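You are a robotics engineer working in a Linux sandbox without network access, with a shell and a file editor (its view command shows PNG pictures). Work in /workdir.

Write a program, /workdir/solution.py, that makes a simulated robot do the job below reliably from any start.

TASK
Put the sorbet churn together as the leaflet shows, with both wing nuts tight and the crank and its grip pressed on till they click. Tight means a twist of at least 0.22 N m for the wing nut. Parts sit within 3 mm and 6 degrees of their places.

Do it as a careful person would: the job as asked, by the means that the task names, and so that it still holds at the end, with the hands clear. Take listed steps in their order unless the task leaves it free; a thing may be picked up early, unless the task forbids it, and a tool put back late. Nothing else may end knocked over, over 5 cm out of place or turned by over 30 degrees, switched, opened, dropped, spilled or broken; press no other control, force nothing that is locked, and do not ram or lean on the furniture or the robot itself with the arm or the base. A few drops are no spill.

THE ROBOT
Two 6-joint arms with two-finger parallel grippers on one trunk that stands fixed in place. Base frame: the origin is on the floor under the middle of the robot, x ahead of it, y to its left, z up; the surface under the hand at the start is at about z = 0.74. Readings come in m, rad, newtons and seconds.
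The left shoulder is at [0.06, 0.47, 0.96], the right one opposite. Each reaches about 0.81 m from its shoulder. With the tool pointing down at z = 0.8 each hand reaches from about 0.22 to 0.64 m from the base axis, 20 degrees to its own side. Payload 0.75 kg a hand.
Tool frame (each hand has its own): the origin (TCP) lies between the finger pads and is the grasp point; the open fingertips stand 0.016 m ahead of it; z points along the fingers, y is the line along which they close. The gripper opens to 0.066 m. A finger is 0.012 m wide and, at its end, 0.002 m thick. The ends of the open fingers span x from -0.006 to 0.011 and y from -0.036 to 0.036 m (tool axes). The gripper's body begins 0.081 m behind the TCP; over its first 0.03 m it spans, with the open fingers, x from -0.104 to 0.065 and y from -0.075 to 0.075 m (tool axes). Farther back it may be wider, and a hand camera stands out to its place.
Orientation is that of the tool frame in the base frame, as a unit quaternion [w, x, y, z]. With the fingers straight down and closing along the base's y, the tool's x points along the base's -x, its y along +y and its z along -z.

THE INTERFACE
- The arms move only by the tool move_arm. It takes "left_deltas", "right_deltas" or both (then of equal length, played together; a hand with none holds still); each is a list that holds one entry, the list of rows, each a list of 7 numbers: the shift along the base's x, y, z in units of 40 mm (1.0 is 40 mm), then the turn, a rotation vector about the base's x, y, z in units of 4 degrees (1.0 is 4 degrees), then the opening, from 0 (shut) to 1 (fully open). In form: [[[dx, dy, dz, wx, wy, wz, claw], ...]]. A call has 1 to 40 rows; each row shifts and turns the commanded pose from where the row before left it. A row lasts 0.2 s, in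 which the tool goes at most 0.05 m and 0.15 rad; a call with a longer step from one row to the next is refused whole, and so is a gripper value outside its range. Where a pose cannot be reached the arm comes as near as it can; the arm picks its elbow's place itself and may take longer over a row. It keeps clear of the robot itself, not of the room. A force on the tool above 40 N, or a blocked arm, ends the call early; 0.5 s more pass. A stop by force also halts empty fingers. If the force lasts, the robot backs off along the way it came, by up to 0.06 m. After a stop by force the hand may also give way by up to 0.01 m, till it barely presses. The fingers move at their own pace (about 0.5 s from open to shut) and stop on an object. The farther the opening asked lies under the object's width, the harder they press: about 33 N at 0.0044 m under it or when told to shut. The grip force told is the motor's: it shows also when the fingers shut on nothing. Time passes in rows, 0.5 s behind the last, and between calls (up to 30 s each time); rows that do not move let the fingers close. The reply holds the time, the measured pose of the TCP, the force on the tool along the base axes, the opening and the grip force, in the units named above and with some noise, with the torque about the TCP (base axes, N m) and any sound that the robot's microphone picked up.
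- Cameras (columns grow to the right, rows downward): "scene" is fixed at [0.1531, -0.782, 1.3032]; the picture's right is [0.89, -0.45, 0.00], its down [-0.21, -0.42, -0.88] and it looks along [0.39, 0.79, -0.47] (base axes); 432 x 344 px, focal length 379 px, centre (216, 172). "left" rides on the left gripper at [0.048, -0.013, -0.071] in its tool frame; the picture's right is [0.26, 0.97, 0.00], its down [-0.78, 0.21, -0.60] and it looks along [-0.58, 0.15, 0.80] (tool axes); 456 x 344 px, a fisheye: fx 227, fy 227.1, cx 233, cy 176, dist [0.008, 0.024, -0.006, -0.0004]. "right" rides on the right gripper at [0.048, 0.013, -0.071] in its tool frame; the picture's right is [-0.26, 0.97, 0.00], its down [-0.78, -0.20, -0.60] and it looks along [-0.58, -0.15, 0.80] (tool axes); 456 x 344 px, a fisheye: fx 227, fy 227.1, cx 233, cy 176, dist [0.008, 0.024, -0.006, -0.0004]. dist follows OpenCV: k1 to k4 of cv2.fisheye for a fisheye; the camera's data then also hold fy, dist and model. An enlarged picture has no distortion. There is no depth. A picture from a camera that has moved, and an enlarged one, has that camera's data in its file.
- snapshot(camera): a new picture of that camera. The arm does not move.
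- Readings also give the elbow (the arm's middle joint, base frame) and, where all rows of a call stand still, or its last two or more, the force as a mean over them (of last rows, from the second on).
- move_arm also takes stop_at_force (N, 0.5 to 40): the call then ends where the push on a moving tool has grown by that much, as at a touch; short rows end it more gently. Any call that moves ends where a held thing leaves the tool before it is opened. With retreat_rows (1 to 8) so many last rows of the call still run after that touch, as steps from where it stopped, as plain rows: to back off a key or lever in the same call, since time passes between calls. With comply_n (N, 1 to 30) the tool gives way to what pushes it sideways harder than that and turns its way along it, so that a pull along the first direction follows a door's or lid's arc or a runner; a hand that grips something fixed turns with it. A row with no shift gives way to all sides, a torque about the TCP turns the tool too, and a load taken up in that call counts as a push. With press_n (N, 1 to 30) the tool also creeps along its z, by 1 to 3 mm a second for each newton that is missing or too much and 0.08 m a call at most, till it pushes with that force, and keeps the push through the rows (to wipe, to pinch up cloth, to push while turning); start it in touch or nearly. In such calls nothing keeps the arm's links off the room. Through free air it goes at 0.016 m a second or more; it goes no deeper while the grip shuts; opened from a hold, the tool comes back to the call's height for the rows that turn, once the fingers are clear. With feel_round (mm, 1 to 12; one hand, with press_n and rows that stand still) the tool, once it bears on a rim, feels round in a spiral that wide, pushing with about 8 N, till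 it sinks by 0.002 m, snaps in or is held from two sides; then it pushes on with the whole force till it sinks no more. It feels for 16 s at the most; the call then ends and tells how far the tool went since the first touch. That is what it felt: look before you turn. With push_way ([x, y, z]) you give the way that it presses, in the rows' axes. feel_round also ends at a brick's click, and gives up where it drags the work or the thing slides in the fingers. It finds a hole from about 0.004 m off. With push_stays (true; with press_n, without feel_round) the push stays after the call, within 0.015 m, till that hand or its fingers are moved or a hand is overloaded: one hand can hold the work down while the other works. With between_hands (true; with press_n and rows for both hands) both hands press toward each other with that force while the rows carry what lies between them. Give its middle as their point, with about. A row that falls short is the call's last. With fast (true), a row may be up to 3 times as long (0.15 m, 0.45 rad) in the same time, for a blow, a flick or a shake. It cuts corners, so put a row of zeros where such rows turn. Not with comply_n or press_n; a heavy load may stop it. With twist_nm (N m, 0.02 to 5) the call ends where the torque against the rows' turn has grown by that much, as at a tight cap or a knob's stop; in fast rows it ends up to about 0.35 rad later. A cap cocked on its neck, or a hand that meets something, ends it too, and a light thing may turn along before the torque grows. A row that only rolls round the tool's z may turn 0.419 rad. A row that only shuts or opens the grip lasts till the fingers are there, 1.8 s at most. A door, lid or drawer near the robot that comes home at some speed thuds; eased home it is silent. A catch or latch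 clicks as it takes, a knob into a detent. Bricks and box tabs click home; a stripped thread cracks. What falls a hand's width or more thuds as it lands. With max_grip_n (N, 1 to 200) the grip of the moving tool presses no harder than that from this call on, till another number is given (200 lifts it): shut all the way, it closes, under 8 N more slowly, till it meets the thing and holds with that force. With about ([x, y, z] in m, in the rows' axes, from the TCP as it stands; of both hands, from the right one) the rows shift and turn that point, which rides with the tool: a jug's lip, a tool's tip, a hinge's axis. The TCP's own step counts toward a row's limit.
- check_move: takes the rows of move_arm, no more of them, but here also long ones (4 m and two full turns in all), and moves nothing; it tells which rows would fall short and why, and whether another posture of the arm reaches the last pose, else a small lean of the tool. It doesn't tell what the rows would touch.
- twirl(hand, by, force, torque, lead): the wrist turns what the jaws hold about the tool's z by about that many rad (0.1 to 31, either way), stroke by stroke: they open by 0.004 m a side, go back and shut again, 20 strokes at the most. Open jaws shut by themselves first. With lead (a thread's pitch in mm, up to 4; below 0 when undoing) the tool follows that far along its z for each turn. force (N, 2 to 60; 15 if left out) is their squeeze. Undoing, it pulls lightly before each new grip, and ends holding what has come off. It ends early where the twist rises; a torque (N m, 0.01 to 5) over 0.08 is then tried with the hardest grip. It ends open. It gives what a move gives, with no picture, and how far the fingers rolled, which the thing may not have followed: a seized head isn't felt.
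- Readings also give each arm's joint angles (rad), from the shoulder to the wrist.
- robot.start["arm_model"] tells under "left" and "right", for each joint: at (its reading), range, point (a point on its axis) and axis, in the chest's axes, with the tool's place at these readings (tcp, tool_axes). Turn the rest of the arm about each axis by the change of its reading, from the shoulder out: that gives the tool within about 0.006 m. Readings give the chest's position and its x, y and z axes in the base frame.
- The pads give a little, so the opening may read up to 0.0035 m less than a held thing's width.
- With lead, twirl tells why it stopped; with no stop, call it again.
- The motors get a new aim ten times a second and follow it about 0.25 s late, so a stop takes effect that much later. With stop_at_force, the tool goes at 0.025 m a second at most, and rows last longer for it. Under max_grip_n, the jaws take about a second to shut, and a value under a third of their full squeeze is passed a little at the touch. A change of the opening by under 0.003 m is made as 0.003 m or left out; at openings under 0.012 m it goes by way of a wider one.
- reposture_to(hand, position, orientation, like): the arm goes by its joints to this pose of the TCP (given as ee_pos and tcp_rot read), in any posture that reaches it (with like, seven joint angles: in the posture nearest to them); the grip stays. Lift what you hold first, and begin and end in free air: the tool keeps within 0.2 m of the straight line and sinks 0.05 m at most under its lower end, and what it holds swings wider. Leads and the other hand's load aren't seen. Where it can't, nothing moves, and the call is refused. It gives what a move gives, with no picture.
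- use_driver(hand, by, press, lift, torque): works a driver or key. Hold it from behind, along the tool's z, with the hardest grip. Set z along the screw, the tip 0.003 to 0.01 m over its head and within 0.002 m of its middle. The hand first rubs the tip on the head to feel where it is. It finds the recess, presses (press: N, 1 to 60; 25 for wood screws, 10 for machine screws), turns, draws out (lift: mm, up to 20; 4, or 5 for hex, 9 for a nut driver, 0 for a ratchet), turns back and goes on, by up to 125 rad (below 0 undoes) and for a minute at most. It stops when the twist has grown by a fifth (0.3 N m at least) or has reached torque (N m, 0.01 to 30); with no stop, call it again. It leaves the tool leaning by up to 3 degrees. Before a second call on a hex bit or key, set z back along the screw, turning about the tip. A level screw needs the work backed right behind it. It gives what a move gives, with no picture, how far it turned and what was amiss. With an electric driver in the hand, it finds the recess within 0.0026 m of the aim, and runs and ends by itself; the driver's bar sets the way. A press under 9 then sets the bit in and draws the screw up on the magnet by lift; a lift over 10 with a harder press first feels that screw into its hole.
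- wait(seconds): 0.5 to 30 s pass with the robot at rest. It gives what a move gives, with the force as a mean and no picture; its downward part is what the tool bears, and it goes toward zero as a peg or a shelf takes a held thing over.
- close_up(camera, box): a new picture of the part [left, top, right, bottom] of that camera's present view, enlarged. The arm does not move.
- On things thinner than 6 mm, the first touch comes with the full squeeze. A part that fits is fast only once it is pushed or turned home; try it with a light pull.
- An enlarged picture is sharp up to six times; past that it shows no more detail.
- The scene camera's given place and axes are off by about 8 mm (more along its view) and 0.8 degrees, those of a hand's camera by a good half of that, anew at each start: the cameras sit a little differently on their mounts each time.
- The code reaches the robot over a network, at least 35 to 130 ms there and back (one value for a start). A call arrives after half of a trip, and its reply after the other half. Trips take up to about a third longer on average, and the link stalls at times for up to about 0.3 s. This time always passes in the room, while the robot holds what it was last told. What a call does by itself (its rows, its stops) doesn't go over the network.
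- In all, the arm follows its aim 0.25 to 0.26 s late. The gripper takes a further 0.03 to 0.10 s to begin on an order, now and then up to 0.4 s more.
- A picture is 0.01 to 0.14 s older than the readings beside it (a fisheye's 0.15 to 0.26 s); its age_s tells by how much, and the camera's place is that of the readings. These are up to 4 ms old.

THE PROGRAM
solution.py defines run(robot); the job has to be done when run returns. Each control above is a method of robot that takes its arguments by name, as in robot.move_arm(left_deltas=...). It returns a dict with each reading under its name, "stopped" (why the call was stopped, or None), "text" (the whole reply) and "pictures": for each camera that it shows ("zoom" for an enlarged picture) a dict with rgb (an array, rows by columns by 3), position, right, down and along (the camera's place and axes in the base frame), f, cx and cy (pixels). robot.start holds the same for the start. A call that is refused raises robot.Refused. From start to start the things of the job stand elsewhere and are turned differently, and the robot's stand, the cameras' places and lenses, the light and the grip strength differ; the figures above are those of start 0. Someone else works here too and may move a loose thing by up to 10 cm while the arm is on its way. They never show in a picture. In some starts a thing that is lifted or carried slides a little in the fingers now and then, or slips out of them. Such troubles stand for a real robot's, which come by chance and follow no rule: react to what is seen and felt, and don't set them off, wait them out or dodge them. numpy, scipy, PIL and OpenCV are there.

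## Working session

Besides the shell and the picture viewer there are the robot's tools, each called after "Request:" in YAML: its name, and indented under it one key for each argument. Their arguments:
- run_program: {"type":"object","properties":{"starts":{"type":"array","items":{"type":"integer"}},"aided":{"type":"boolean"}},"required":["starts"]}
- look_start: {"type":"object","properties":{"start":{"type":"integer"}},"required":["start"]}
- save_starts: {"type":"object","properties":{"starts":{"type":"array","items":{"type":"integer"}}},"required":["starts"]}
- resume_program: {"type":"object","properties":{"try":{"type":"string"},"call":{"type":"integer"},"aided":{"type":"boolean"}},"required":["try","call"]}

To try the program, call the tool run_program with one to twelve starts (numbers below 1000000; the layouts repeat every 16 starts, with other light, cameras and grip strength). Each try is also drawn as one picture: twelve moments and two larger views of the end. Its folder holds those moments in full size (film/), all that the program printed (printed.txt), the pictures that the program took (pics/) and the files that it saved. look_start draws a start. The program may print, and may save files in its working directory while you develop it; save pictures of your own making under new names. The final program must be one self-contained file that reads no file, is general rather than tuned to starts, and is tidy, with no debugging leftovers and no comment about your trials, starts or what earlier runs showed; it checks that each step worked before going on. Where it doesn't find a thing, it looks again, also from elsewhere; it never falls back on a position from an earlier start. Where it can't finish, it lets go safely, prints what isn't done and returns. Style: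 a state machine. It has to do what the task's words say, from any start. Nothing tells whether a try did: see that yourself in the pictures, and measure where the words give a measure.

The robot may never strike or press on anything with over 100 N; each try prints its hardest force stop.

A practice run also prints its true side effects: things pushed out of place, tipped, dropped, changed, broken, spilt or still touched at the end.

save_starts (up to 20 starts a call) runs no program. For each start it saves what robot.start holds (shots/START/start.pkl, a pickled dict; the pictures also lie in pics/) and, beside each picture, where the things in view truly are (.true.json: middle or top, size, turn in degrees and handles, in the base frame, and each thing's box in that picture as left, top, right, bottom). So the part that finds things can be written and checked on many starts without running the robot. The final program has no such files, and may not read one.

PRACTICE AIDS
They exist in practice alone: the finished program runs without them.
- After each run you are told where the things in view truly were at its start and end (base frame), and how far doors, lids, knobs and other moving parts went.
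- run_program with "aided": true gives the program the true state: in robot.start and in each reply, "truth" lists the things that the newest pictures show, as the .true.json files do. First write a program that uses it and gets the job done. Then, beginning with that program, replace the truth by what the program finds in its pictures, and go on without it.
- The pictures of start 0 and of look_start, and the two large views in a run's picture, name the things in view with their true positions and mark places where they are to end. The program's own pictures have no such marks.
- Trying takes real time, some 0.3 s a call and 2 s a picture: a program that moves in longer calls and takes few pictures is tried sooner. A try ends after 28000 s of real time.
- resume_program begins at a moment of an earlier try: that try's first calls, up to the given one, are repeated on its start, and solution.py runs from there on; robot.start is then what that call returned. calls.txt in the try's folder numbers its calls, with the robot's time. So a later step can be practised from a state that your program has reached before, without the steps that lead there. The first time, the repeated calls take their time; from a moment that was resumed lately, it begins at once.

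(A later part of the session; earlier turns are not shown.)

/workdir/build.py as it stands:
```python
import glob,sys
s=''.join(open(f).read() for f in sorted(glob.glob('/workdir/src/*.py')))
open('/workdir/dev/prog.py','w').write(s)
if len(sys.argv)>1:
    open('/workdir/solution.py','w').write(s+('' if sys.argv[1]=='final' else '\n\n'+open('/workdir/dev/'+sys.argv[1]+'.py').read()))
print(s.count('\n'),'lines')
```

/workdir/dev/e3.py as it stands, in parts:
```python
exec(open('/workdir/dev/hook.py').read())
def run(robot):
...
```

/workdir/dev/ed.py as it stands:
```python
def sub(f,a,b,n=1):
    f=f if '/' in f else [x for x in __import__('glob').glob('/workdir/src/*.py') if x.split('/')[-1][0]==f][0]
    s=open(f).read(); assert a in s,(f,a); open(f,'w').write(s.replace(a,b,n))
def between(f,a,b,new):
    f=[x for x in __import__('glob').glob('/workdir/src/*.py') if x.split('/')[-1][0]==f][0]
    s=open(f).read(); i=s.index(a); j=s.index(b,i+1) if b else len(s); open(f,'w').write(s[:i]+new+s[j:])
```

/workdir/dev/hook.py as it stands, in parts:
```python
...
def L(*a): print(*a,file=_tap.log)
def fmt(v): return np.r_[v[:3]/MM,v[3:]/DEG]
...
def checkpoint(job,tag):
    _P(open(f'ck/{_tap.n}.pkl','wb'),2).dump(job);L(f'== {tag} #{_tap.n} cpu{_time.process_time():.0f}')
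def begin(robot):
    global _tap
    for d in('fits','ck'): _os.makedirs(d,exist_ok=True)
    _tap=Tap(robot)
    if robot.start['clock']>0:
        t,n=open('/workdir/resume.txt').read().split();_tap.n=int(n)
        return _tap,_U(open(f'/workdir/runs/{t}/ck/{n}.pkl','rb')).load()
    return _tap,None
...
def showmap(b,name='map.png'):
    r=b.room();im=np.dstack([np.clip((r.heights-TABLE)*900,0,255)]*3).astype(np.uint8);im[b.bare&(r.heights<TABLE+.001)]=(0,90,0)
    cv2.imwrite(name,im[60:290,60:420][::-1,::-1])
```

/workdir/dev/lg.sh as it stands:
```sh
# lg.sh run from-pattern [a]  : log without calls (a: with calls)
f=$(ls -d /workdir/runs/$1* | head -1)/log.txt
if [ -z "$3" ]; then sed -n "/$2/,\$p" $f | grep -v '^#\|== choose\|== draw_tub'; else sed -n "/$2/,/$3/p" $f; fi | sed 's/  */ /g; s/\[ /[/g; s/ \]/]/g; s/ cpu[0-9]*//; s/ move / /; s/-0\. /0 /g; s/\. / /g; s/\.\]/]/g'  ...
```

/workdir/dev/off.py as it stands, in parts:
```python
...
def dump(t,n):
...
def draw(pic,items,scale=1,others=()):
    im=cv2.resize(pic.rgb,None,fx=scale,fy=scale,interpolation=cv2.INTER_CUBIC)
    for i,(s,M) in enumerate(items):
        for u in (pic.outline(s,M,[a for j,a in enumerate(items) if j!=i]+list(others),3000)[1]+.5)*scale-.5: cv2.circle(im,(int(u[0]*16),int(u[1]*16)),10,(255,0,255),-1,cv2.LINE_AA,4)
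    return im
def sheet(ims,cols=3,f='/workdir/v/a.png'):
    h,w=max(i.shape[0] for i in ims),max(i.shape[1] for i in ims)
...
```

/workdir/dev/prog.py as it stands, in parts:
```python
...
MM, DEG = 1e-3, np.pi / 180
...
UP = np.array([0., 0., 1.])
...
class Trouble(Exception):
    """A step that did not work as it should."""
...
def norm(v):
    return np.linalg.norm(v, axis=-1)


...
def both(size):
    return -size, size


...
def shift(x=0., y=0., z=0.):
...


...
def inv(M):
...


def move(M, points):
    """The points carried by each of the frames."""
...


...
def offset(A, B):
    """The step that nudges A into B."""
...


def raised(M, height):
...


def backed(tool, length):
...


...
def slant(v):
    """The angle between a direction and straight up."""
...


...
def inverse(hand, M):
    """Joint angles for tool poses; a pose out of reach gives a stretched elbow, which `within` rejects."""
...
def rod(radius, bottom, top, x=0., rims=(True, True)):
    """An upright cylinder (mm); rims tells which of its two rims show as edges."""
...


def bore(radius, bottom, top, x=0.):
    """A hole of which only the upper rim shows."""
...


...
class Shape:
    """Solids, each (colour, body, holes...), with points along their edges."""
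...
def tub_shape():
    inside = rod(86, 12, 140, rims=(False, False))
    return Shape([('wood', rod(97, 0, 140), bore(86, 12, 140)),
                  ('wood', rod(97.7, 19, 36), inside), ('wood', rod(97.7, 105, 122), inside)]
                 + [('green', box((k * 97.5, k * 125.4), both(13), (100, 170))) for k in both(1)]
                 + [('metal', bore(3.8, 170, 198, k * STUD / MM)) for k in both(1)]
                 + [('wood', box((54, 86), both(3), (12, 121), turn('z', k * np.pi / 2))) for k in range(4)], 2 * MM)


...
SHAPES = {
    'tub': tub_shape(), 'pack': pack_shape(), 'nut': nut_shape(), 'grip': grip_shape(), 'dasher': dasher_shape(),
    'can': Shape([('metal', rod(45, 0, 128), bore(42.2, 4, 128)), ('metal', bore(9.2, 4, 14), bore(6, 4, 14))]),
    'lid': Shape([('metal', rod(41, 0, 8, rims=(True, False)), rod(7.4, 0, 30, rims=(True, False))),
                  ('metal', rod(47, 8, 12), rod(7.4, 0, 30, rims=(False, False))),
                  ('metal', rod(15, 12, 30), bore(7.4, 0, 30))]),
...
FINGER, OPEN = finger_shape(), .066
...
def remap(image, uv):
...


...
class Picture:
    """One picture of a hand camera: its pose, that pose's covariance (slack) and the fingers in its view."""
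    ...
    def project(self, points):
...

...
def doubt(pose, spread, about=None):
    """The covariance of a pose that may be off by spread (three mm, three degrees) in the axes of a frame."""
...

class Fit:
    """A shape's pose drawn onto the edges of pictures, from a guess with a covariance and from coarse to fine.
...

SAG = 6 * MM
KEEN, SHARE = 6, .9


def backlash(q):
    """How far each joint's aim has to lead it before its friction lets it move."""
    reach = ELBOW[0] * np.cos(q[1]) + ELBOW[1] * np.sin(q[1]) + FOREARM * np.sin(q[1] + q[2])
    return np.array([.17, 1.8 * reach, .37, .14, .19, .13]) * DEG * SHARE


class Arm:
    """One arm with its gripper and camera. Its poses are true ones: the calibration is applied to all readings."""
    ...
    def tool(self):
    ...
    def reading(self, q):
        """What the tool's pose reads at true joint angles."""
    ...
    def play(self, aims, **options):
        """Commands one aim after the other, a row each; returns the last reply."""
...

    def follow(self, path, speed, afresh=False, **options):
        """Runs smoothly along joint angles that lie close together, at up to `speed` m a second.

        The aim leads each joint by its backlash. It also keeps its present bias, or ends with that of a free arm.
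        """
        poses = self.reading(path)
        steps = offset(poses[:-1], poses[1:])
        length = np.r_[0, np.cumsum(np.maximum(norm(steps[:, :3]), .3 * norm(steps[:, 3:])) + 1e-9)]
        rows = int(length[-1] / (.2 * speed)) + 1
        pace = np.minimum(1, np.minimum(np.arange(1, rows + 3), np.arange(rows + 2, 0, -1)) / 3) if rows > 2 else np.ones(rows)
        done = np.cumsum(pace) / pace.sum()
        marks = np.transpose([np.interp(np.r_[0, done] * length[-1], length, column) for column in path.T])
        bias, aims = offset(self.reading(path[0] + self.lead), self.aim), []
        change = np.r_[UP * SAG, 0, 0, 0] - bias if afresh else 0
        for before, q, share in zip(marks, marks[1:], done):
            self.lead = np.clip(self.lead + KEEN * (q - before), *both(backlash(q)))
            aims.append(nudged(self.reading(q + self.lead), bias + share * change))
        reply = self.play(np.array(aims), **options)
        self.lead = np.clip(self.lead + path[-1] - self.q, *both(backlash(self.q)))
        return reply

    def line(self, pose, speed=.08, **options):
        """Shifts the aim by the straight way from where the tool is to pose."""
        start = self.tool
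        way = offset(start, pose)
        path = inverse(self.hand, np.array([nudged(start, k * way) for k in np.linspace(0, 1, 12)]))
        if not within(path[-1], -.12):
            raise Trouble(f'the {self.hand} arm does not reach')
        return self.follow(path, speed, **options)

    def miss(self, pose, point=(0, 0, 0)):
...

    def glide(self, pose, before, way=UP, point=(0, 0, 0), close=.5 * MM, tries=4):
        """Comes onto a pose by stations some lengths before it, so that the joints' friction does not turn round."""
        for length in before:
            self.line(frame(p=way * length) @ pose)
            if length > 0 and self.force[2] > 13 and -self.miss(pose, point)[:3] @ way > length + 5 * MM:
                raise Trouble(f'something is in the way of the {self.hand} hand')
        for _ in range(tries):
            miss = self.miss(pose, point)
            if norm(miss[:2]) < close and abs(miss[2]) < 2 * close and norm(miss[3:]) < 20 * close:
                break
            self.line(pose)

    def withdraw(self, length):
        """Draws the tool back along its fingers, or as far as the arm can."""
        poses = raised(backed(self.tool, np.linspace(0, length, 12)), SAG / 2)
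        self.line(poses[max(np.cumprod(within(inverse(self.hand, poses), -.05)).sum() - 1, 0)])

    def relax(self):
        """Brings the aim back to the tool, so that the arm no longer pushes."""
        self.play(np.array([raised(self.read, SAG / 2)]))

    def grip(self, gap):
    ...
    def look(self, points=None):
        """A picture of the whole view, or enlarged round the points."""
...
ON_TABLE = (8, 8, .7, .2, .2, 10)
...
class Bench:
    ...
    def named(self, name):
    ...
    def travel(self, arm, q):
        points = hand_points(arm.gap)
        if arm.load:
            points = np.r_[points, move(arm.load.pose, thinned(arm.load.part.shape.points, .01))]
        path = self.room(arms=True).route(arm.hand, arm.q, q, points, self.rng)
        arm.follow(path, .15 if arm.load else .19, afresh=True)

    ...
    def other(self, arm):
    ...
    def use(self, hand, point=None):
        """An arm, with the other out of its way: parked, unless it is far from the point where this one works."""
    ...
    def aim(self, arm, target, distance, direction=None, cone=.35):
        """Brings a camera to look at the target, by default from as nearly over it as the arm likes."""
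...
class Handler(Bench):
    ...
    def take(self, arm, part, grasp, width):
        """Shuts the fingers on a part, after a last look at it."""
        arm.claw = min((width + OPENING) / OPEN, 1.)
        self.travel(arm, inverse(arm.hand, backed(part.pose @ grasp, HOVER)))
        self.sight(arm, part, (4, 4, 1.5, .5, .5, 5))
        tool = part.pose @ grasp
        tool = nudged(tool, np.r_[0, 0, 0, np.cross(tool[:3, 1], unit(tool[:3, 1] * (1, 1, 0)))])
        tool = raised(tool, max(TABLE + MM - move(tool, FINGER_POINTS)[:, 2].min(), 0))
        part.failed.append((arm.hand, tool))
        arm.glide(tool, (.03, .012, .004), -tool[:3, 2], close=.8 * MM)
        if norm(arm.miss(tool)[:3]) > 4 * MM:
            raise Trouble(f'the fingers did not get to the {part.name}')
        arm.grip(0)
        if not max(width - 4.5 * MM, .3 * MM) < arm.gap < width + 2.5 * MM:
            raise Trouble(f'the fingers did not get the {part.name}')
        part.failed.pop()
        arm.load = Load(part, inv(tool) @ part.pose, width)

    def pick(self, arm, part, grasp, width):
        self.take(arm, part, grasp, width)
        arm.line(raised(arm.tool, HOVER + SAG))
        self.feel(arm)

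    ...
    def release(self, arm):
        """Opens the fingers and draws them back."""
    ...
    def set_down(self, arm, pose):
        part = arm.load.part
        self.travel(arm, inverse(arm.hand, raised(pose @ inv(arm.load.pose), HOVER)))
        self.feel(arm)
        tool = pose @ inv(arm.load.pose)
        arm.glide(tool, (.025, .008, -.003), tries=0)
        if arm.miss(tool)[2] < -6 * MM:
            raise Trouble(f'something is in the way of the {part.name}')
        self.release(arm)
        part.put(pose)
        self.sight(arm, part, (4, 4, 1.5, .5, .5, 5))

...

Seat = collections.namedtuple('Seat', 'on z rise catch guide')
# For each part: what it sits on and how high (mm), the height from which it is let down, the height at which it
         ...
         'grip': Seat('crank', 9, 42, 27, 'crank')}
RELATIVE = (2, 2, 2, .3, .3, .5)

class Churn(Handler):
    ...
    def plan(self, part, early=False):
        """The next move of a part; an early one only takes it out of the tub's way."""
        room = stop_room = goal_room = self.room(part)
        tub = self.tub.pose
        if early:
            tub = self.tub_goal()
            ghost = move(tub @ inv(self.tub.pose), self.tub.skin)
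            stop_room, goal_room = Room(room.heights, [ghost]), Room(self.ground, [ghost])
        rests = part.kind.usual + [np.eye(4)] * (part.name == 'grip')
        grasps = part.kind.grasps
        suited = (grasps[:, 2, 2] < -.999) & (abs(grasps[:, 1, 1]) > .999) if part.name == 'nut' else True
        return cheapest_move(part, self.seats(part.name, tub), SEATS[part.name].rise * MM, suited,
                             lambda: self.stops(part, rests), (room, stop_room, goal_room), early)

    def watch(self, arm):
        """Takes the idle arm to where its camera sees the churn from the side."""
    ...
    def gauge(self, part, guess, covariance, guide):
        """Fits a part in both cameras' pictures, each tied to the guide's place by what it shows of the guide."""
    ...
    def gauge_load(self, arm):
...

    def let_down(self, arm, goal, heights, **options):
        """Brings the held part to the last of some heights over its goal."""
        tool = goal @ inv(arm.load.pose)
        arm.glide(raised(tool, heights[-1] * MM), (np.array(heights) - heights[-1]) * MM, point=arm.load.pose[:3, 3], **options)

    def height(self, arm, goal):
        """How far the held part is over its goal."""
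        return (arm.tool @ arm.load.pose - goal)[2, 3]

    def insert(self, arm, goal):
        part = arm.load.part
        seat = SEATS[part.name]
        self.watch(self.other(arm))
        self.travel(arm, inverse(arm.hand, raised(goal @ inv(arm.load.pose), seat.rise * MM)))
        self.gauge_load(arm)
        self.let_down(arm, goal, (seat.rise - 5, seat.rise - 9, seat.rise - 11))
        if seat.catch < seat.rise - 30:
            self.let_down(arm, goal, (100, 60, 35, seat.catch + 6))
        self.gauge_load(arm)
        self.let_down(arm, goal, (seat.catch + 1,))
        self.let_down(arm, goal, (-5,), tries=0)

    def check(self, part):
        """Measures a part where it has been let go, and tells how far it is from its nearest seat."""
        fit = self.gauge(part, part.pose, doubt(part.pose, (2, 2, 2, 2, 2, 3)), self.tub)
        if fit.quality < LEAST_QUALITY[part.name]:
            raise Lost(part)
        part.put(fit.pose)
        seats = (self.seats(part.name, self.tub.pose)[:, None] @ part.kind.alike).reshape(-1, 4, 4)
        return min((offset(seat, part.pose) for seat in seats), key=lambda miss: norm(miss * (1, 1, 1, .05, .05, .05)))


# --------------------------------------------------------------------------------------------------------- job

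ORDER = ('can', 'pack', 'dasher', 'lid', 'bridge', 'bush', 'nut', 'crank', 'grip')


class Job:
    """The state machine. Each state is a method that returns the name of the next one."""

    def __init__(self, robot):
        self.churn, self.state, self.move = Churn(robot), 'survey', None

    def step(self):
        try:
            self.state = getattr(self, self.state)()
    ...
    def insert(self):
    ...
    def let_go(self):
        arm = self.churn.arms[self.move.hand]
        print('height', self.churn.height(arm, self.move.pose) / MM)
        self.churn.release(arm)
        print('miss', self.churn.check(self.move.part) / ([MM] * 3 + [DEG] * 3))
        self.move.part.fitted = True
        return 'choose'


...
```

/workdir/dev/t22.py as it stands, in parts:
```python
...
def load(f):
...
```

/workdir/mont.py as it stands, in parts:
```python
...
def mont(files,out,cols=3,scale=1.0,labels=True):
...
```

Request:
run_program:
  starts: [0,2]
  aided: true

```text
start 0: the program ran to its end; ended at 179 s after 219 calls; force stops 0; side effects: none; picture: runs/015_start0/film.png
truly, at the start (base frame, m): churn tub middle [0.607, 0.059, 0.839], turned -90.0 degrees; churn can middle [0.417, -0.118, 0.804], turned -3.0 degrees; cold pack middle [0.686, -0.181, 0.814], turned 107.0 degrees; cold pack middle [0.411, 0.018, 0.814], turned -108.0 degrees; cold pack middle [0.439, -0.211, 0.814], turned 5.0 degrees; cold pack middle [0.42, 0.164, 0.814], turned -138.0 degrees; dasher middle [0.588, 0.401, 0.747], turned -90.0 degrees; can lid middle [0.563, -0.135, 0.755], turned -84.0 degrees; churn bridge middle [0.532, 0.281, 0.749], turned -178.0 degrees; brass bush middle [0.583, -0.392, 0.751], turned -132.0 degrees; wing nut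 middle [0.672, -0.357, 0.751], turned -75.0 degrees; wing nut middle [0.379, -0.322, 0.751], turned 75.0 degrees; crank middle [0.584, -0.261, 0.751], turned -126.0 degrees; crank grip middle [0.472, -0.304, 0.754], turned -129.0 degrees
truly, at the end (base frame, m): churn tub middle [0.607, 0.059, 0.839], turned -90.0 degrees; churn can middle [0.417, -0.118, 0.804], turned -3.0 degrees; cold pack middle [0.686, -0.181, 0.814], turned 107.0 degrees; cold pack middle [0.411, 0.018, 0.814], turned -108.0 degrees; cold pack middle [0.439, -0.211, 0.814], turned 5.0 degrees; cold pack middle [0.42, 0.164, 0.814], turned -138.0 degrees; dasher middle [0.588, 0.401, 0.747], turned -90.0 degrees; can lid middle [0.563, -0.135, 0.755], turned -84.0 degrees; churn bridge middle [0.532, 0.281, 0.749], turned -178.0 degrees; brass bush middle [0.583, -0.392, 0.751], turned -132.0 degrees; wing nut middle [0.672, -0.357, 0.751], turned -75.0 degrees; wing nut middle [0.379, -0.322, 0.751], turned 75.0 degrees; crank middle [0.584, -0.261, 0.751], turned -126.0 degrees; crank grip middle [0.472, -0.304, 0.754], turned -129.0 degrees; folded blue t-shirt middle [0.531, -0.555, 0.771], turned -89.0 degrees; folded blue t-shirt middle [0.53, -0.563, 0.75], turned -91.0 degrees
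0 xy [1.94, 0.92, 0.78, 0.93] z [4.06, 1.8, 1.57, 1.45] rot [0.7, 0.44, 0.35, 0.31] best 0.44
1 xy [1.25, 1.02, 0.67, 0.64] z [2.92, 1.86, 1.16, 0.73] rot [0.55, 0.44, 0.26, 0.26] best 0.33
2 xy [0.76, 0.94, 0.77, 0.7] z [1.16, 0.8, 0.65, 0.89] rot [0.31, 0.35, 0.3, 0.3] best 0.35

start 2: the program ran to its end; ended at 190 s after 219 calls; force stops 0; side effects: none; picture: runs/015_start2/film.png
truly, at the start (base frame, m): churn tub middle [0.518, 0.066, 0.839], turned -89.0 degrees; churn can middle [0.293, -0.095, 0.804], turned -162.0 degrees; cold pack middle [0.462, -0.13, 0.814], turned 93.0 degrees; cold pack middle [0.297, 0.035, 0.814], turned -94.0 degrees; cold pack middle [0.299, -0.192, 0.814], turned -5.0 degrees; cold pack middle [0.325, 0.171, 0.814], turned 135.0 degrees; dasher middle [0.511, 0.398, 0.747], turned -78.0 degrees; can lid middle [0.563, -0.179, 0.755], turned -173.0 degrees; churn bridge middle [0.482, 0.287, 0.749], turned -177.0 degrees; brass bush middle [0.361, -0.305, 0.751], turned -2.0 degrees; wing nut middle [0.487, -0.384, 0.751], turned -166.0 degrees; wing nut middle [0.551, -0.277, 0.751], turned 4.0 degrees; crank middle [0.477, -0.333, 0.751], turned 179.0 degrees; crank grip middle [0.618, -0.351, 0.754], turned -83.0 degrees
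truly, at the end (base frame, m): churn tub middle [0.518, 0.066, 0.839], turned -89.0 degrees; churn can middle [0.293, -0.095, 0.804], turned -162.0 degrees; cold pack middle [0.462, -0.13, 0.814], turned 93.0 degrees; cold pack middle [0.297, 0.035, 0.814], turned -94.0 degrees; cold pack middle [0.299, -0.192, 0.814], turned -5.0 degrees; cold pack middle [0.325, 0.171, 0.814], turned 135.0 degrees; dasher middle [0.511, 0.398, 0.747], turned -78.0 degrees; can lid middle [0.563, -0.179, 0.755], turned -173.0 degrees; churn bridge middle [0.482, 0.287, 0.749], turned -177.0 degrees; brass bush middle [0.361, -0.305, 0.751], turned -2.0 degrees; wing nut middle [0.487, -0.384, 0.751], turned -166.0 degrees; wing nut middle [0.551, -0.277, 0.751], turned 4.0 degrees; crank middle [0.477, -0.333, 0.751], turned 179.0 degrees; crank grip middle [0.618, -0.351, 0.754], turned -83.0 degrees; folded blue t-shirt middle [0.431, -0.555, 0.771], turned -89.0 degrees; folded blue t-shirt middle [0.43, -0.563, 0.75], turned -91.0 degrees
0 xy [2.21, 1.13, 1.11, 1.13] z [3.31, 2.3, 2.09, 1.19] rot [0.67, 0.39, 0.37, 0.37] best 0.72
1 xy [1.77, 1.22, 0.99, 1.02] z [3.76, 1.78, 1.02, 0.9] rot [0.68, 0.44, 0.34, 0.3] best 0.45
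2 xy [1.17, 1.13, 0.83, 0.81] z [1.25, 1.26, 0.89, 0.68] rot [0.3, 0.31, 0.35, 0.27] best 0.36
```

```bash
cd /workdir && cat > /tmp/p.py <<'EOF'
exec(open('/workdir/dev/ed.py').read())
sub('d','''SAG = 6 * MM
KEEN, SHARE = 6, .9
''','''SAG = 6 * MM
''')
sub('d',' * DEG * SHARE',' * DEG')
sub('d','KEEN * (q','4 * (q')
sub('d','poses = raised(backed(self.tool, np.linspace(0, length, 12)), SAG / 2)','poses = backed(self.tool, np.linspace(0, length, 12))')
sub('d','self.play(np.array([raised(self.read, SAG / 2)]))','self.lead = np.zeros(6)\n        self.play(np.array([raised(self.read, SAG)]))')
sub('g','HOVER + SAG','HOVER')
EOF
python3 /tmp/p.py; python3 build.py; ls runs/013_start2/fits | sed -n '1,400p' | grep jpg | tr '\n' ' ' | cut -c1-3000; python3 - <<'EOF'
import glob,json,numpy as np
best=[]
for f in sorted(glob.glob('/workdir/runs/01[23]_start*/pics/*.json')):
    d=json.load(open(f));p=np.array(d['position'])
    best.append((f,p.round(3),np.round(d['along'],2)))
print(len(best))
EOF
```

```text
1708 lines
001_tub.jpg 002_tub.jpg 003_tub.jpg 004_tub.jpg 005_tub.jpg 006_tub.jpg 007_tub.jpg 008_tub.jpg 009_tub.jpg 010_tub.jpg 011_tub.jpg 012_tub.jpg 013_tub.jpg 014_tub.jpg 015_tub.jpg 016_tub.jpg 017_tub.jpg 018_tub.jpg 019_tub.jpg 020_tub.jpg 021_tub.jpg 022_tub.jpg 023_tub.jpg 024_tub.jpg 025_tub.jpg 026_tub.jpg 027_tub.jpg 028_tub.jpg 029_tub.jpg 030_tub.jpg 031_pack.jpg 032_pack.jpg 033_pack.jpg 034_pack.jpg 035_pack.jpg 036_pack.jpg 037_pack.jpg 038_pack.jpg 039_pack.jpg 040_pack.jpg 041_pack.jpg 042_pack.jpg 043_pack.jpg 044_pack.jpg 045_pack.jpg 046_pack.jpg 047_pack.jpg 048_pack.jpg 049_pack.jpg 050_pack.jpg 051_can.jpg 052_can.jpg 053_can.jpg 054_can.jpg 055_lid.jpg 056_lid.jpg 057_bridge.jpg 058_bridge.jpg 059_bridge.jpg 060_bridge.jpg 061_dasher.jpg 062_dasher.jpg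 063_crank.jpg 064_crank.jpg 065_crank.jpg 066_crank.jpg 067_crank.jpg 068_crank.jpg 069_grip.jpg 070_grip.jpg 071_grip.jpg 072_bush.jpg 073_bush.jpg 074_bush.jpg 075_bush.jpg 076_nut.jpg 077_nut.jpg 078_nut.jpg 079_nut.jpg 080_nut.jpg 081_nut.jpg 082_nut.jpg 083_nut.jpg 084_can.jpg 085_can.jpg 086_can.jpg 087_can.jpg 088_pack.jpg 089_pack.jpg 090_pack.jpg 091_pack.jpg 092_pack.jpg 093_pack.jpg 094_pack.jpg 095_pack.jpg 096_pack.jpg 097_pack.jpg 098_pack.jpg 099_pack.jpg 100_tub.jpg 101_tub.jpg 102_can.jpg 103_can.jpg 104_tub.jpg 105_tub.jpg 106_can.jpg 107_tub.jpg 108_tub.jpg 109_can.jpg 110_tub.jpg 111_tub.jpg 112_can.jpg 113_pack.jpg 114_pack.jpg 115_tub.jpg 116_tub.jpg 117_pack.jpg 118_tub.jpg 119_tub.jpg 120_pack.jpg 121_tub.jpg 122_tub.jpg 123_pack.jpg 124_pack.jpg 125_pack.jpg 126_tub.jpg 127_tub.jpg 128_pack.jpg 129_tub.jpg 130_tub.jpg 131_pack.jpg 132_tub.jpg 133_tub.jpg 134_pack.jpg 135_pack.jpg 136_pack.jpg 137_tub.jpg 138_tub.jpg 139_pack.jpg 140_tub.jpg 141_tub.jpg 142_pack.jpg 143_tub.jpg 144_tub.jpg 145_pack.jpg 146_pack.jpg 147_pack.jpg 148_tub.jpg 149_tub.jpg 150_pack.jpg 
313
```

```bash
cd /workdir && python3 - <<'EOF'
import glob,json,numpy as np,sys
sys.path.insert(0,'.')
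from mont import mont
out=[]
for run,c in (('005_start0',(.607,.059)),('006_start0',(.607,.059)),('013_start2',(.518,.066)),('013_start2',(.377,-.097)),('012_start2',(.518,.066)),('008_start13',None)):
    if c is None: continue
    for f in sorted(glob.glob(f'/workdir/runs/{run}/pics/*zoom.json')):
        d=json.load(open(f));p=np.array(d['position']);v=np.r_[c,.80]-p
        if v@d['along']/np.linalg.norm(v)>.97: out.append((np.hypot(*v[:2])/-v[2],f,c))
out.sort();print([(round(a,2),f[14:],c) for a,f,c in out[:8]])
mont([f[:-4]+'png' for a,f,c in out[:6]],'v/a.png',3,1.0)
EOF
```

```text
[(np.float64(0.8), '013_start2/pics/169_zoom.json', (0.377, -0.097)), (np.float64(0.83), '013_start2/pics/177_zoom.json', (0.377, -0.097)), (np.float64(0.86), '005_start0/pics/017_zoom.json', (0.607, 0.059)), (np.float64(0.86), '005_start0/pics/016_zoom.json', (0.607, 0.059)), (np.float64(0.9), '005_start0/pics/154_zoom.json', (0.607, 0.059)), (np.float64(0.9), '005_start0/pics/155_zoom.json', (0.607, 0.059)), (np.float64(0.9), '005_start0/pics/156_zoom.json', (0.607, 0.059)), (np.float64(0.98), '005_start0/pics/132_zoom.json', (0.607, 0.059))]
```

View /workdir/v/a.png

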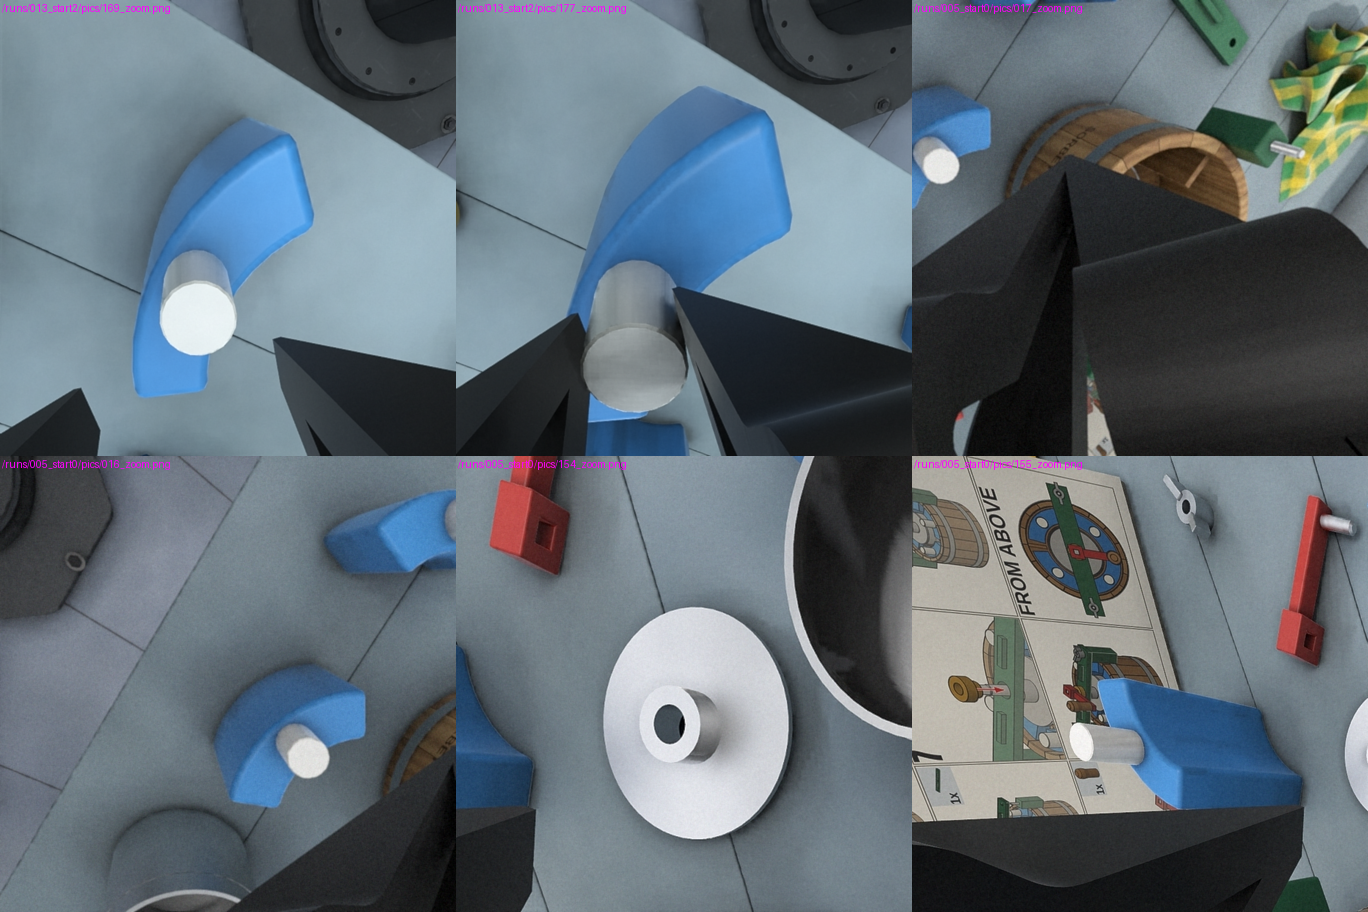

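```bash
cd /workdir && cat > /tmp/p.py <<'EOF'
exec(open('/workdir/dev/ed.py').read())
sub('d','def follow(self, path, speed, afresh=False, **options):','def follow(self, path, speed, **options):')
sub('d','The aim leads each joint by its backlash. It also keeps its present bias, or ends with that of a free arm.','The aim leads each joint by its backlash, and keeps whatever bias it has besides.')
sub('d','''        change = np.r_[UP * SAG, 0, 0, 0] - bias if afresh else 0
        for before, q, share in zip(marks, marks[1:], done):''','''        for before, q in zip(marks, marks[1:]):''')
sub('d','bias + share * change','bias')
between('d','    def glide(','    def withdraw(','''    def reach(self, pose):
        """Goes straight to a pose, where nothing should be in the way."""
        self.line(pose)
        if self.force[2] > 12 and self.miss(pose)[2] < -4.5 * MM:
            raise Trouble(f'something is in the way of the {self.hand} hand')

    def settle(self, pose, point=(0, 0, 0), close=.5 * MM, tries=5):
        """Corrects till a point of the tool is close to where it lies at pose."""
        for k in range(tries):
            miss = self.miss(pose, point) / (close * (1 + .15 * k))
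            if norm(miss[:2]) < 1 and abs(miss[2]) < 2.5 and norm(miss[3:]) < 18:
                break
            self.reach(pose)

    def is_free(self):
        """Notes that nothing touches the arm, which tells where its aim lies."""
        self.aim = raised(self.reading(self.q + self.lead), SAG)

''')
sub('f',", afresh=True)",")\n        arm.is_free()")
sub('g','''        arm.glide(tool, (.03, .012, .004), -tool[:3, 2], close=.8 * MM)
''','''        for length in (.025, .008):
            arm.reach(backed(tool, length))
        arm.settle(tool, close=.9 * MM)
''')
sub('g','''        arm.glide(tool, (.025, .008, -.003), tries=0)
        if arm.miss(tool)[2] < -6 * MM:
            raise Trouble(f'something is in the way of the {part.name}')
''','''        for height in (.025, .007):
            arm.reach(raised(tool, height))
        arm.line(raised(tool, -3 * MM))
''')
sub('b','''    inside = rod(86, 12, 140, rims=(False, False))
    return Shape([('wood', rod(97, 0, 140), bore(86, 12, 140)),''','''    inside = rod(86, 18, 140, rims=(False, False))
    return Shape([('wood', rod(97, 0, 140), bore(86, 18, 140)),''')
sub('b','both(3), (12, 121)','both(3), (18, 121)')
between('h','Seat = coll','RELATIVE =','''Seat = collections.namedtuple('Seat', 'on z entry stations guide')
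# For each part: what it sits on and how high (mm); the height over that seat at which it enters something and those
# by which it goes on down; and the thing by which it is lined up.
SEATS = {'can': Seat('tub', 18, 130, (118, 98, 55, 25, 14, 5), 'tub'),
         'pack': Seat('tub', 18, 130, (115, 96, 55, 20, 8, 4), 'tub'),
         'dasher': Seat('can', 4, 130, (112, 95, 55, 25, 14, 5), 'tub'),
         'lid': Seat('can', 120, 82, (75, 66, 56, 35, 14, 10, 3), 'dasher'),
         'bridge': Seat('tub', 170, 50, (42, 34, 31, 22, 12, 3), 'tub'),
         'bush': Seat('bridge', 2, 48, (41, 32, 23, 13, 4), 'dasher'),
         'nut': Seat('tub', 197, 1, (), 'tub'), 'crank': Seat('dasher', 180, 18, (12,), 'dasher'),
         'grip': Seat('crank', 9, 27, (21, 12), 'crank')}
CLEAR = 16 * MM
''')
sub('h','SEATS[part.name].rise * MM, suited','SEATS[part.name].entry * MM + CLEAR, suited')
between('h','    def let_down(','    def check(','''    def height(self, arm, goal):
        """How far the held part is over a pose."""
        return (arm.tool @ arm.load.pose - goal)[2, 3]

    def way_in(self, part, goal):
        """The poses by which a part goes down to its seat; the first is just over where it enters."""
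        seat = SEATS[part.name]
        heights = np.array([seat.entry + 5, *seat.stations]) * MM
        poses = raised(goal, heights)
        if part.name == 'pack':
            poses = poses @ shift(np.interp(heights, (.008, .02), (-.5, -3.5)) * MM)
        if part.name == 'lid':
            top = move(self.named('dasher')[0].pose, (0, 0, .198))
            poses[:, :2, 3] += np.outer(np.interp(heights, (.035, .075), (0, 1)), (top - goal[:3, 3])[:2])
        return poses

    def line_up(self, arm, pose):
        """Brings the held part to a pose by sight, from a safe height over it."""
        self.watch(self.other(arm))
        self.travel(arm, inverse(arm.hand, raised(pose @ inv(arm.load.pose), CLEAR)))
        for height in (5 * MM, 0, 0):
            before = arm.load.pose
            self.gauge_load(arm)
            arm.settle(raised(pose @ inv(arm.load.pose), height), arm.load.pose[:3, 3], (1 if height else .5) * MM)
            if not height and norm(offset(before, arm.load.pose) * (1, 1, 1, .05, .05, .05)) < 1.5 * MM:
                break

    def sink(self, arm, pose, slack=3.5 * MM):
        """Lets the held part down to a pose; where it bears on a rim, it feels round for the hole."""
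        arm.line(pose @ inv(arm.load.pose))
        if self.height(arm, pose) > slack:
            arm.line(raised(pose @ inv(arm.load.pose), self.height(arm, pose) - 3 * MM))
        if self.height(arm, pose) > slack:
            raise Trouble(f'the {arm.load.part.name} does not go in')

    def insert(self, arm, goal):
        poses = self.way_in(arm.load.part, goal)
        self.line_up(arm, poses[0])
        for pose in poses[1:]:
            self.sink(arm, pose)
            if arm.load.part.name == 'pack' and pose[2, 3] - goal[2, 3] < 5 * MM:
                arm.settle(pose @ inv(arm.load.pose), arm.load.pose[:3, 3])
        self.sink(arm, raised(goal, -4 * MM), 7 * MM)

''')
sub('h','''        fit = self.gauge(part, part.pose, doubt(part.pose, (2, 2, 2, 2, 2, 3)), self.tub)''','''        fit = self.gauge(part, part.pose, doubt(part.pose, (2, 2, 2, 2, 2, 3)), self.tub)''')
sub('i','''        self.churn.release(arm)
''','''        self.churn.release(arm)
        arm.grip(OPEN)
''')
EOF
python3 /tmp/p.py; cat > dev/e2.py <<'EOF'
exec(open('/workdir/dev/hook.py').read())
def run(robot):
    robot,job=begin(robot)
    job=job or Job(robot)
    cfg=dict(globals());exec(open('/workdir/dev/cfg.py').read(),cfg)
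    b=job.churn
    try:
        cfg.get('prep',lambda job:0)(job)
        while job.state:
            m=job.move
            checkpoint(job,job.state+(f' {m.part.name} {m.hand} cost{m.cost:.1f} lean{slant(-(m.part.pose@m.grasp)[:3,2])/DEG:.0f}/{slant(-(m.pose@m.grasp)[:3,2])/DEG:.0f} {m.part.pose[:2,3]/MM}->{m.pose[:2,3]/MM}' if job.state=='pick' else ''))
            if cfg['stop'](job): break
            job.step()
    except Exception as e:
        import traceback;L(traceback.format_exc());print('CRASH',job.state,repr(e),[(f.name,f.lineno) for f in traceback.extract_tb(e.__traceback__)][-3:])
    if b.bare is not None: showmap(b)
EOF
cat > dev/cfg.py <<'EOF'
def stop(job): return job.state=='choose' and job.churn.named('dasher')[0].fitted
def prep(job):
    b=job.churn
    for a in b.arms.values(): a.lead=np.zeros(6)
    arm=b.use('right')
    for d in ((0,0,1.),(-.3,-.3,1)):
        b.aim(arm,move(b.tub.pose,(0,0,.05)),.33,np.array(d),.15)
        p=arm.look(move(b.tub.pose,b.tub.shape.points))
        Fit(b.tub.shape,b.tub.pose,doubt(b.tub.pose,ON_TABLE),[p])
        __import__('pickle').dump((p.rgb,p.f,p.lens,p.centre,p.pose,b.tub.pose),open(f'inside{d[0]}.pkl','wb'))
EOF
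echo "013_start2 231" > resume.txt; python3 build.py e2
```

```text
1743 lines
```

Request:
resume_program:
  try: "013_start2"
  call: 231
  aided: true

```text
start 2: the program ran to its end; ended at 383 s after 41 calls; force stops 0; side effects: churn can is still touched; picture: runs/016_start2/film.png
truly, at the start (base frame, m): churn tub middle [0.518, 0.066, 0.839], turned -89.0 degrees; churn can middle [0.293, -0.095, 0.804], turned -162.0 degrees; cold pack middle [0.462, -0.13, 0.814], turned 93.0 degrees; cold pack middle [0.297, 0.035, 0.814], turned -94.0 degrees; cold pack middle [0.299, -0.192, 0.814], turned -5.0 degrees; cold pack middle [0.325, 0.171, 0.814], turned 135.0 degrees; dasher middle [0.511, 0.398, 0.747], turned -78.0 degrees; can lid middle [0.563, -0.179, 0.755], turned -173.0 degrees; churn bridge middle [0.482, 0.287, 0.749], turned -177.0 degrees; brass bush middle [0.361, -0.305, 0.751], turned -2.0 degrees; wing nut middle [0.487, -0.384, 0.751], turned -166.0 degrees; wing nut middle [0.551, -0.277, 0.751], turned 4.0 degrees; crank middle [0.477, -0.333, 0.751], turned 179.0 degrees; crank grip middle [0.618, -0.351, 0.754], turned -83.0 degrees
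truly, at the end (base frame, m): churn tub middle [0.377, -0.098, 0.839], turned -32.0 degrees; churn can middle [0.377, -0.098, 0.822], turned 180.0 degrees; cold pack middle [0.457, -0.439, 0.814], turned 1.0 degrees; cold pack middle [0.5, -0.28, 0.814], turned -122.0 degrees; cold pack middle [0.458, -0.221, 0.814], turned 0.0 degrees; cold pack middle [0.325, 0.171, 0.814], turned 135.0 degrees; dasher middle [0.511, 0.398, 0.747], turned -78.0 degrees; can lid middle [0.563, -0.179, 0.755], turned -173.0 degrees; churn bridge middle [0.482, 0.287, 0.749], turned -177.0 degrees; brass bush middle [0.361, -0.305, 0.751], turned -2.0 degrees; wing nut middle [0.487, -0.384, 0.751], turned -166.0 degrees; wing nut middle [0.551, -0.277, 0.751], turned 4.0 degrees; crank middle [0.477, -0.333, 0.751], turned 179.0 degrees; crank grip middle [0.618, -0.351, 0.754], turned -83.0 degrees; sorbet churn leaflet middle [0.786, -0.185, 0.873], turned -96.0 degrees; folded blue t-shirt middle [0.431, -0.555, 0.771], turned -89.0 degrees
CRASH insert Trouble('the can does not go in') [('insert', 1727), ('insert', 1650), ('sink', 1641)]
```

```bash
cd /workdir && sh dev/lg.sh 016_start2 '== insert' 'Traceback' | cut -c1-150; cat > /tmp/p.py <<'EOF'
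exec(open('/workdir/dev/off.py').read())
ims=[]
for f in ('inside0','inside-0.3'):
    rgb,f,lens,centre,P,T=pickle.load(open(f'/workdir/runs/016_start2/{f}.pkl','rb'))
    p=Picture(dict(rgb=rgb,f=f,dist=lens,cx=centre[0]+.5,cy=centre[1]+.5),1);p.pose=P
    p.rgb=np.uint8(255*(p.rgb/255)**.6)
    ims.append(draw(p,[(SHAPES['tub'],T)],1.7))
sheet(ims,2)
EOF
python3 /tmp/p.py
```

```text
== insert #251
#252 t364 l n20 d[139.8 -514 -30] p[338.9 165.7 1127.6] F[0.6, 0.2, 2.6] gap27.2 
#253 t368 r n15 d[76.7 267 102.5] p[398.8 -134.5 1018.9] F[-7.4, -9.2, -5.3] gap3.0 
 fit5 #255 tub q0.59 n80 d[0.5 -0.4 0.5 0.2 0 -0.1] sd[0.6 0.6 0.7 0.3 0.3 0.2] at[377.4 -97.1 740.2] y148.6
 fit6 #257 tub q0.53 n336 d[-0.5 1.5 0.6 0.2 0.4 0.3] sd[0.2 0.4 0.4 0.1 0.1 0.1] at[376.4 -95.2 740.4] y148.9
 fit7 #257 can q0.63 n533 d[-0.2 0 0.1 -0.2 0 -0] sd[0.2 0.3 0.4 0.2 0.2 2] at[378.1 -97.6 892.8] y-16.3
#258 t371 r n1 d[-1.4 -4.4 0.5] p[398.9 -134.8 1009.5] F[15.6, 16.6, 2.4] gap2.7 
#259 t372 r n1 d[-2.1 -0.9 7.8] p[396.9 -135.3 1016.7] F[11.9, 12.1, -1.3] gap2.7 
 fit8 #261 tub q0.58 n169 d[0.3 0.4 0.5 0.4 0 -0.1] sd[0.5 0.5 0.5 0.2 0.2 0.1] at[377.1 -96.3 740.2] y148.5
 fit9 #262 tub q0.54 n336 d[-0.2 1.6 1.2 0.2 0.3 0.2] sd[0.2 0.4 0.4 0.1 0.1 0.1] at[376.6 -95.1 740.9] y148.8
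 fit10 #262 can q0.61 n527 d[0.2 -0.3 0.1 -0.2 -0.1 -0.1] sd[0.2 0.3 0.3 0.2 0.2 2] at[376.7 -96.7 891.1] y-16.6
#263 t374 r n1 d[-0.1 -0.2 -4.6] p[396 -135.6 1013.4] F[15.8, 16.0, 1.8] gap2.7 
#264 t375 r n1 d[3.2 1 -5.7] p[397.5 -136.5 1013.5] F[-8.2, -6.7, -8.6] gap2.7 
#265 t376 r n2 d[-2.7 0.7 -24.9] p[397.2 -136.6 996.8] F[1.9, 0.4, 1.5] gap2.7 
#266 t378 r n2 d[-1 0.8 -23] p[397.1 -135.9 975.4] F[1.6, 0.7, 3.2] gap2.7 
#267 t379 r n5 d[0.7 -1.4 -43.6] p[395.9 -136.1 931.2] F[1.2, 1.3, 2.5] gap2.7 
#268 t380 r n2 d[0.4 -1.5 -31.9] p[395.6 -137.5 899.2] F[1.5, 1.4, 2.5] gap2.7 
#269 t381 r n1 d[-0.8 1.5 -11] p[396.4 -136.5 888.9] F[1.5, 2.1, 2.3] gap2.7 
#270 t382 r n1 d[1.8 0.3 -7.6] p[397.1 -135.9 883.6] F[2.5, 1.8, 8.5] gap3.0 
#271 t383 r n1 d[-2.1 -2.7 -13.6] p[398.8 -135.6 882.2] F[1.2, 1.6, 21.5] gap2.5 
#272 t383 r n1 d[-0.5 3.1 0.5] p[398.7 -135.5 882.1] F[-11.2, -11.2, 17.5] gap2.5 
Traceback (most recent call last):
```

View /workdir/v/a.png

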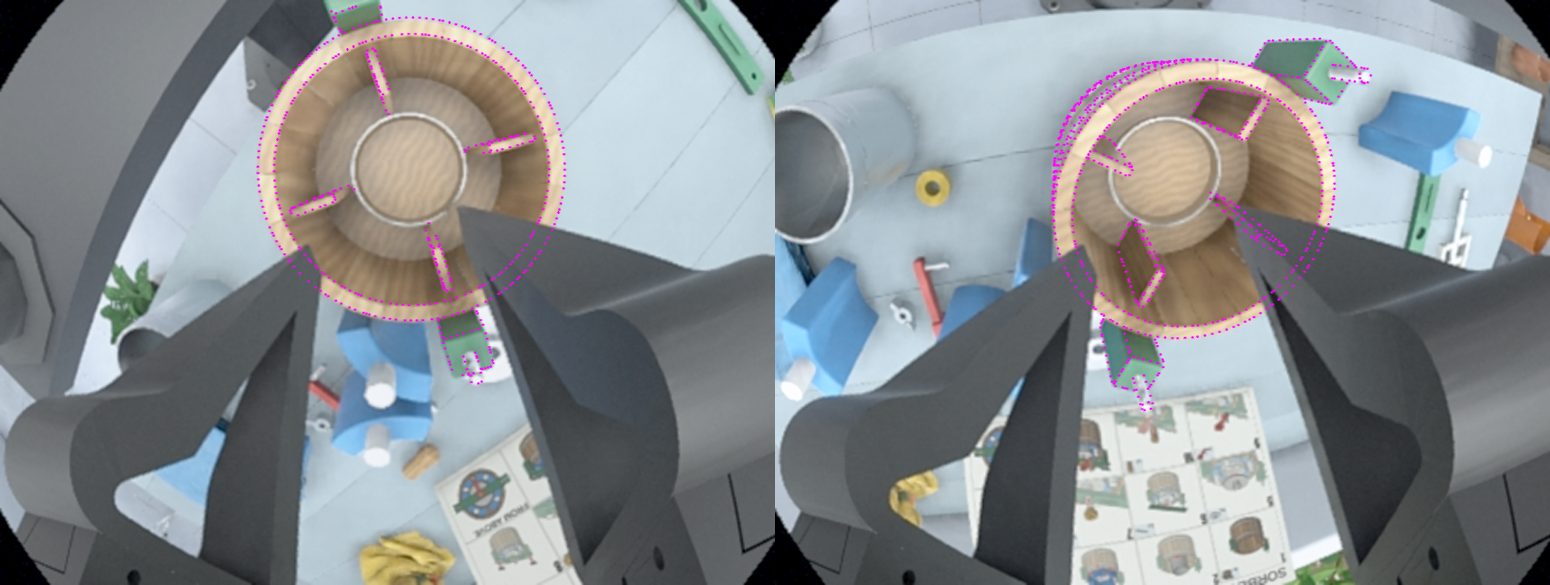

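```bash
cd /workdir && cat > /tmp/p.py <<'EOF'
exec(open('/workdir/dev/off.py').read())
P=[]
for f in ('inside0','inside-0.3'):
    rgb,f,lens,centre,Q,T=pickle.load(open(f'/workdir/runs/016_start2/{f}.pkl','rb'))
    p=Picture(dict(rgb=rgb,f=f,dist=lens,cx=centre[0]+.5,cy=centre[1]+.5),1);p.pose=Q
    fit=Fit(SHAPES['tub'],T,doubt(T,(3,3,3,1,1,1)),[p]);P.append((p,fit.pose))
a=np.arange(0,360,4)*DEG
for name,rs,zs in (('ring',np.arange(44,53,.5),range(10,40,2)),):
    best=[]
    for z in zs:
        for r in rs:
            v=0
            for p,T in P:
                uv=p.project(move(T,np.c_[r*np.cos(a),r*np.sin(a),z+0*a]*MM));v+=np.median(remap(p.rgb[...,2],uv[None]))
            best.append((v,z,r))
    print(sorted(best)[-6:])
EOF
python3 /tmp/p.py
cat > /tmp/p.py <<'EOF'
exec(open('/workdir/dev/ed.py').read())
sub('d','''        reply = self.play(np.array(aims), **options)
        self.lead = np.clip(self.lead + path[-1] - self.q, *both(backlash(self.q)))
        return reply
''','''        return self.play(np.array(aims), **options)
''')
sub('d','''        return self.follow(path, speed, **options)
''','''        reply = self.follow(path, speed, **options)
        moved, play = self.q - path[0], backlash(self.q)
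        lead = np.where(abs(moved) < .15 * DEG, self.lead + path[-1] - self.q, np.sign(moved))
        self.lead = np.clip(np.where(abs(path - path[0]).max(0) > .5 * DEG, self.lead, lead), -play, play)
        return reply
''')
open('/workdir/dev/hook.py','a').write('''
_line0=Arm.line
def _line(s,pose,*a,**k):
    q0=s.q;l0=s.lead.copy();r=_line0(s,pose,*a,**k)
    L(f"     miss{fmt(s.miss(pose))} want{(inverse(s.hand,pose)-q0)[:3]/DEG} got{(s.q-q0)[:3]/DEG} lead{l0[:3]/DEG}>{s.lead[:3]/DEG}");return r
Arm.line=_line
''')
EOF
python3 /tmp/p.py; cat > dev/cfg.py <<'EOF'
def stop(job): return job.state=='choose' and job.churn.named('dasher')[0].fitted
def prep(job):
    b=job.churn
    for a in b.arms.values(): a.lead=np.zeros(6)
    job.state='choose'
EOF
python3 build.py e2
```

```text
[(np.float64(298.5), 28, np.float64(50.5)), (np.float64(299.5), 34, np.float64(49.5)), (np.float64(300.0), 30, np.float64(50.5)), (np.float64(304.5), 32, np.float64(49.5)), (np.float64(305.0), 32, np.float64(50.0)), (np.float64(308.0), 30, np.float64(50.0))]
1745 lines
```

Request:
resume_program:
  try: "013_start2"
  call: 231
  aided: true

```text
start 2: the program ran to its end; ended at 478 s after 145 calls; force stops 0; side effects: churn pack1 is still touched; picture: runs/017_start2/film.png
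truly, at the start (base frame, m): churn tub middle [0.518, 0.066, 0.839], turned -89.0 degrees; churn can middle [0.293, -0.095, 0.804], turned -162.0 degrees; cold pack middle [0.462, -0.13, 0.814], turned 93.0 degrees; cold pack middle [0.297, 0.035, 0.814], turned -94.0 degrees; cold pack middle [0.299, -0.192, 0.814], turned -5.0 degrees; cold pack middle [0.325, 0.171, 0.814], turned 135.0 degrees; dasher middle [0.511, 0.398, 0.747], turned -78.0 degrees; can lid middle [0.563, -0.179, 0.755], turned -173.0 degrees; churn bridge middle [0.482, 0.287, 0.749], turned -177.0 degrees; brass bush middle [0.361, -0.305, 0.751], turned -2.0 degrees; wing nut middle [0.487, -0.384, 0.751], turned -166.0 degrees; wing nut middle [0.551, -0.277, 0.751], turned 4.0 degrees; crank middle [0.477, -0.333, 0.751], turned 179.0 degrees; crank grip middle [0.618, -0.351, 0.754], turned -83.0 degrees
truly, at the end (base frame, m): churn tub middle [0.377, -0.098, 0.839], turned -32.0 degrees; churn can middle [0.378, -0.098, 0.822], turned -163.0 degrees; cold pack middle [0.438, -0.085, 0.892], turned 104.0 degrees; cold pack middle [0.317, -0.112, 0.832], turned -77.0 degrees; cold pack middle [0.394, -0.157, 0.832], turned 14.0 degrees; cold pack middle [0.325, 0.171, 0.814], turned 135.0 degrees; dasher middle [0.511, 0.398, 0.747], turned -78.0 degrees; can lid middle [0.563, -0.179, 0.755], turned -173.0 degrees; churn bridge middle [0.482, 0.287, 0.749], turned -177.0 degrees; brass bush middle [0.361, -0.305, 0.751], turned -2.0 degrees; wing nut middle [0.487, -0.384, 0.751], turned -166.0 degrees; wing nut middle [0.551, -0.277, 0.751], turned 4.0 degrees; crank middle [0.477, -0.333, 0.751], turned 179.0 degrees; crank grip middle [0.618, -0.351, 0.754], turned -83.0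 degrees; sorbet churn leaflet middle [0.786, -0.185, 0.873], turned -96.0 degrees
height 0.09503265644794645
miss [ 0.9  0.2 -0.   0.   0.  -0.1]
height -0.829897729804352
miss [ 1.9  2.1 -0.5 -0.6  0.1  0.3]
height -1.0006713650670962
miss [ 1.5  1.9 -0.7  0.4  0.6 -0.4]
CRASH insert Trouble('the pack does not go in') [('insert', 1729), ('insert', 1649), ('sink', 1643)]
```

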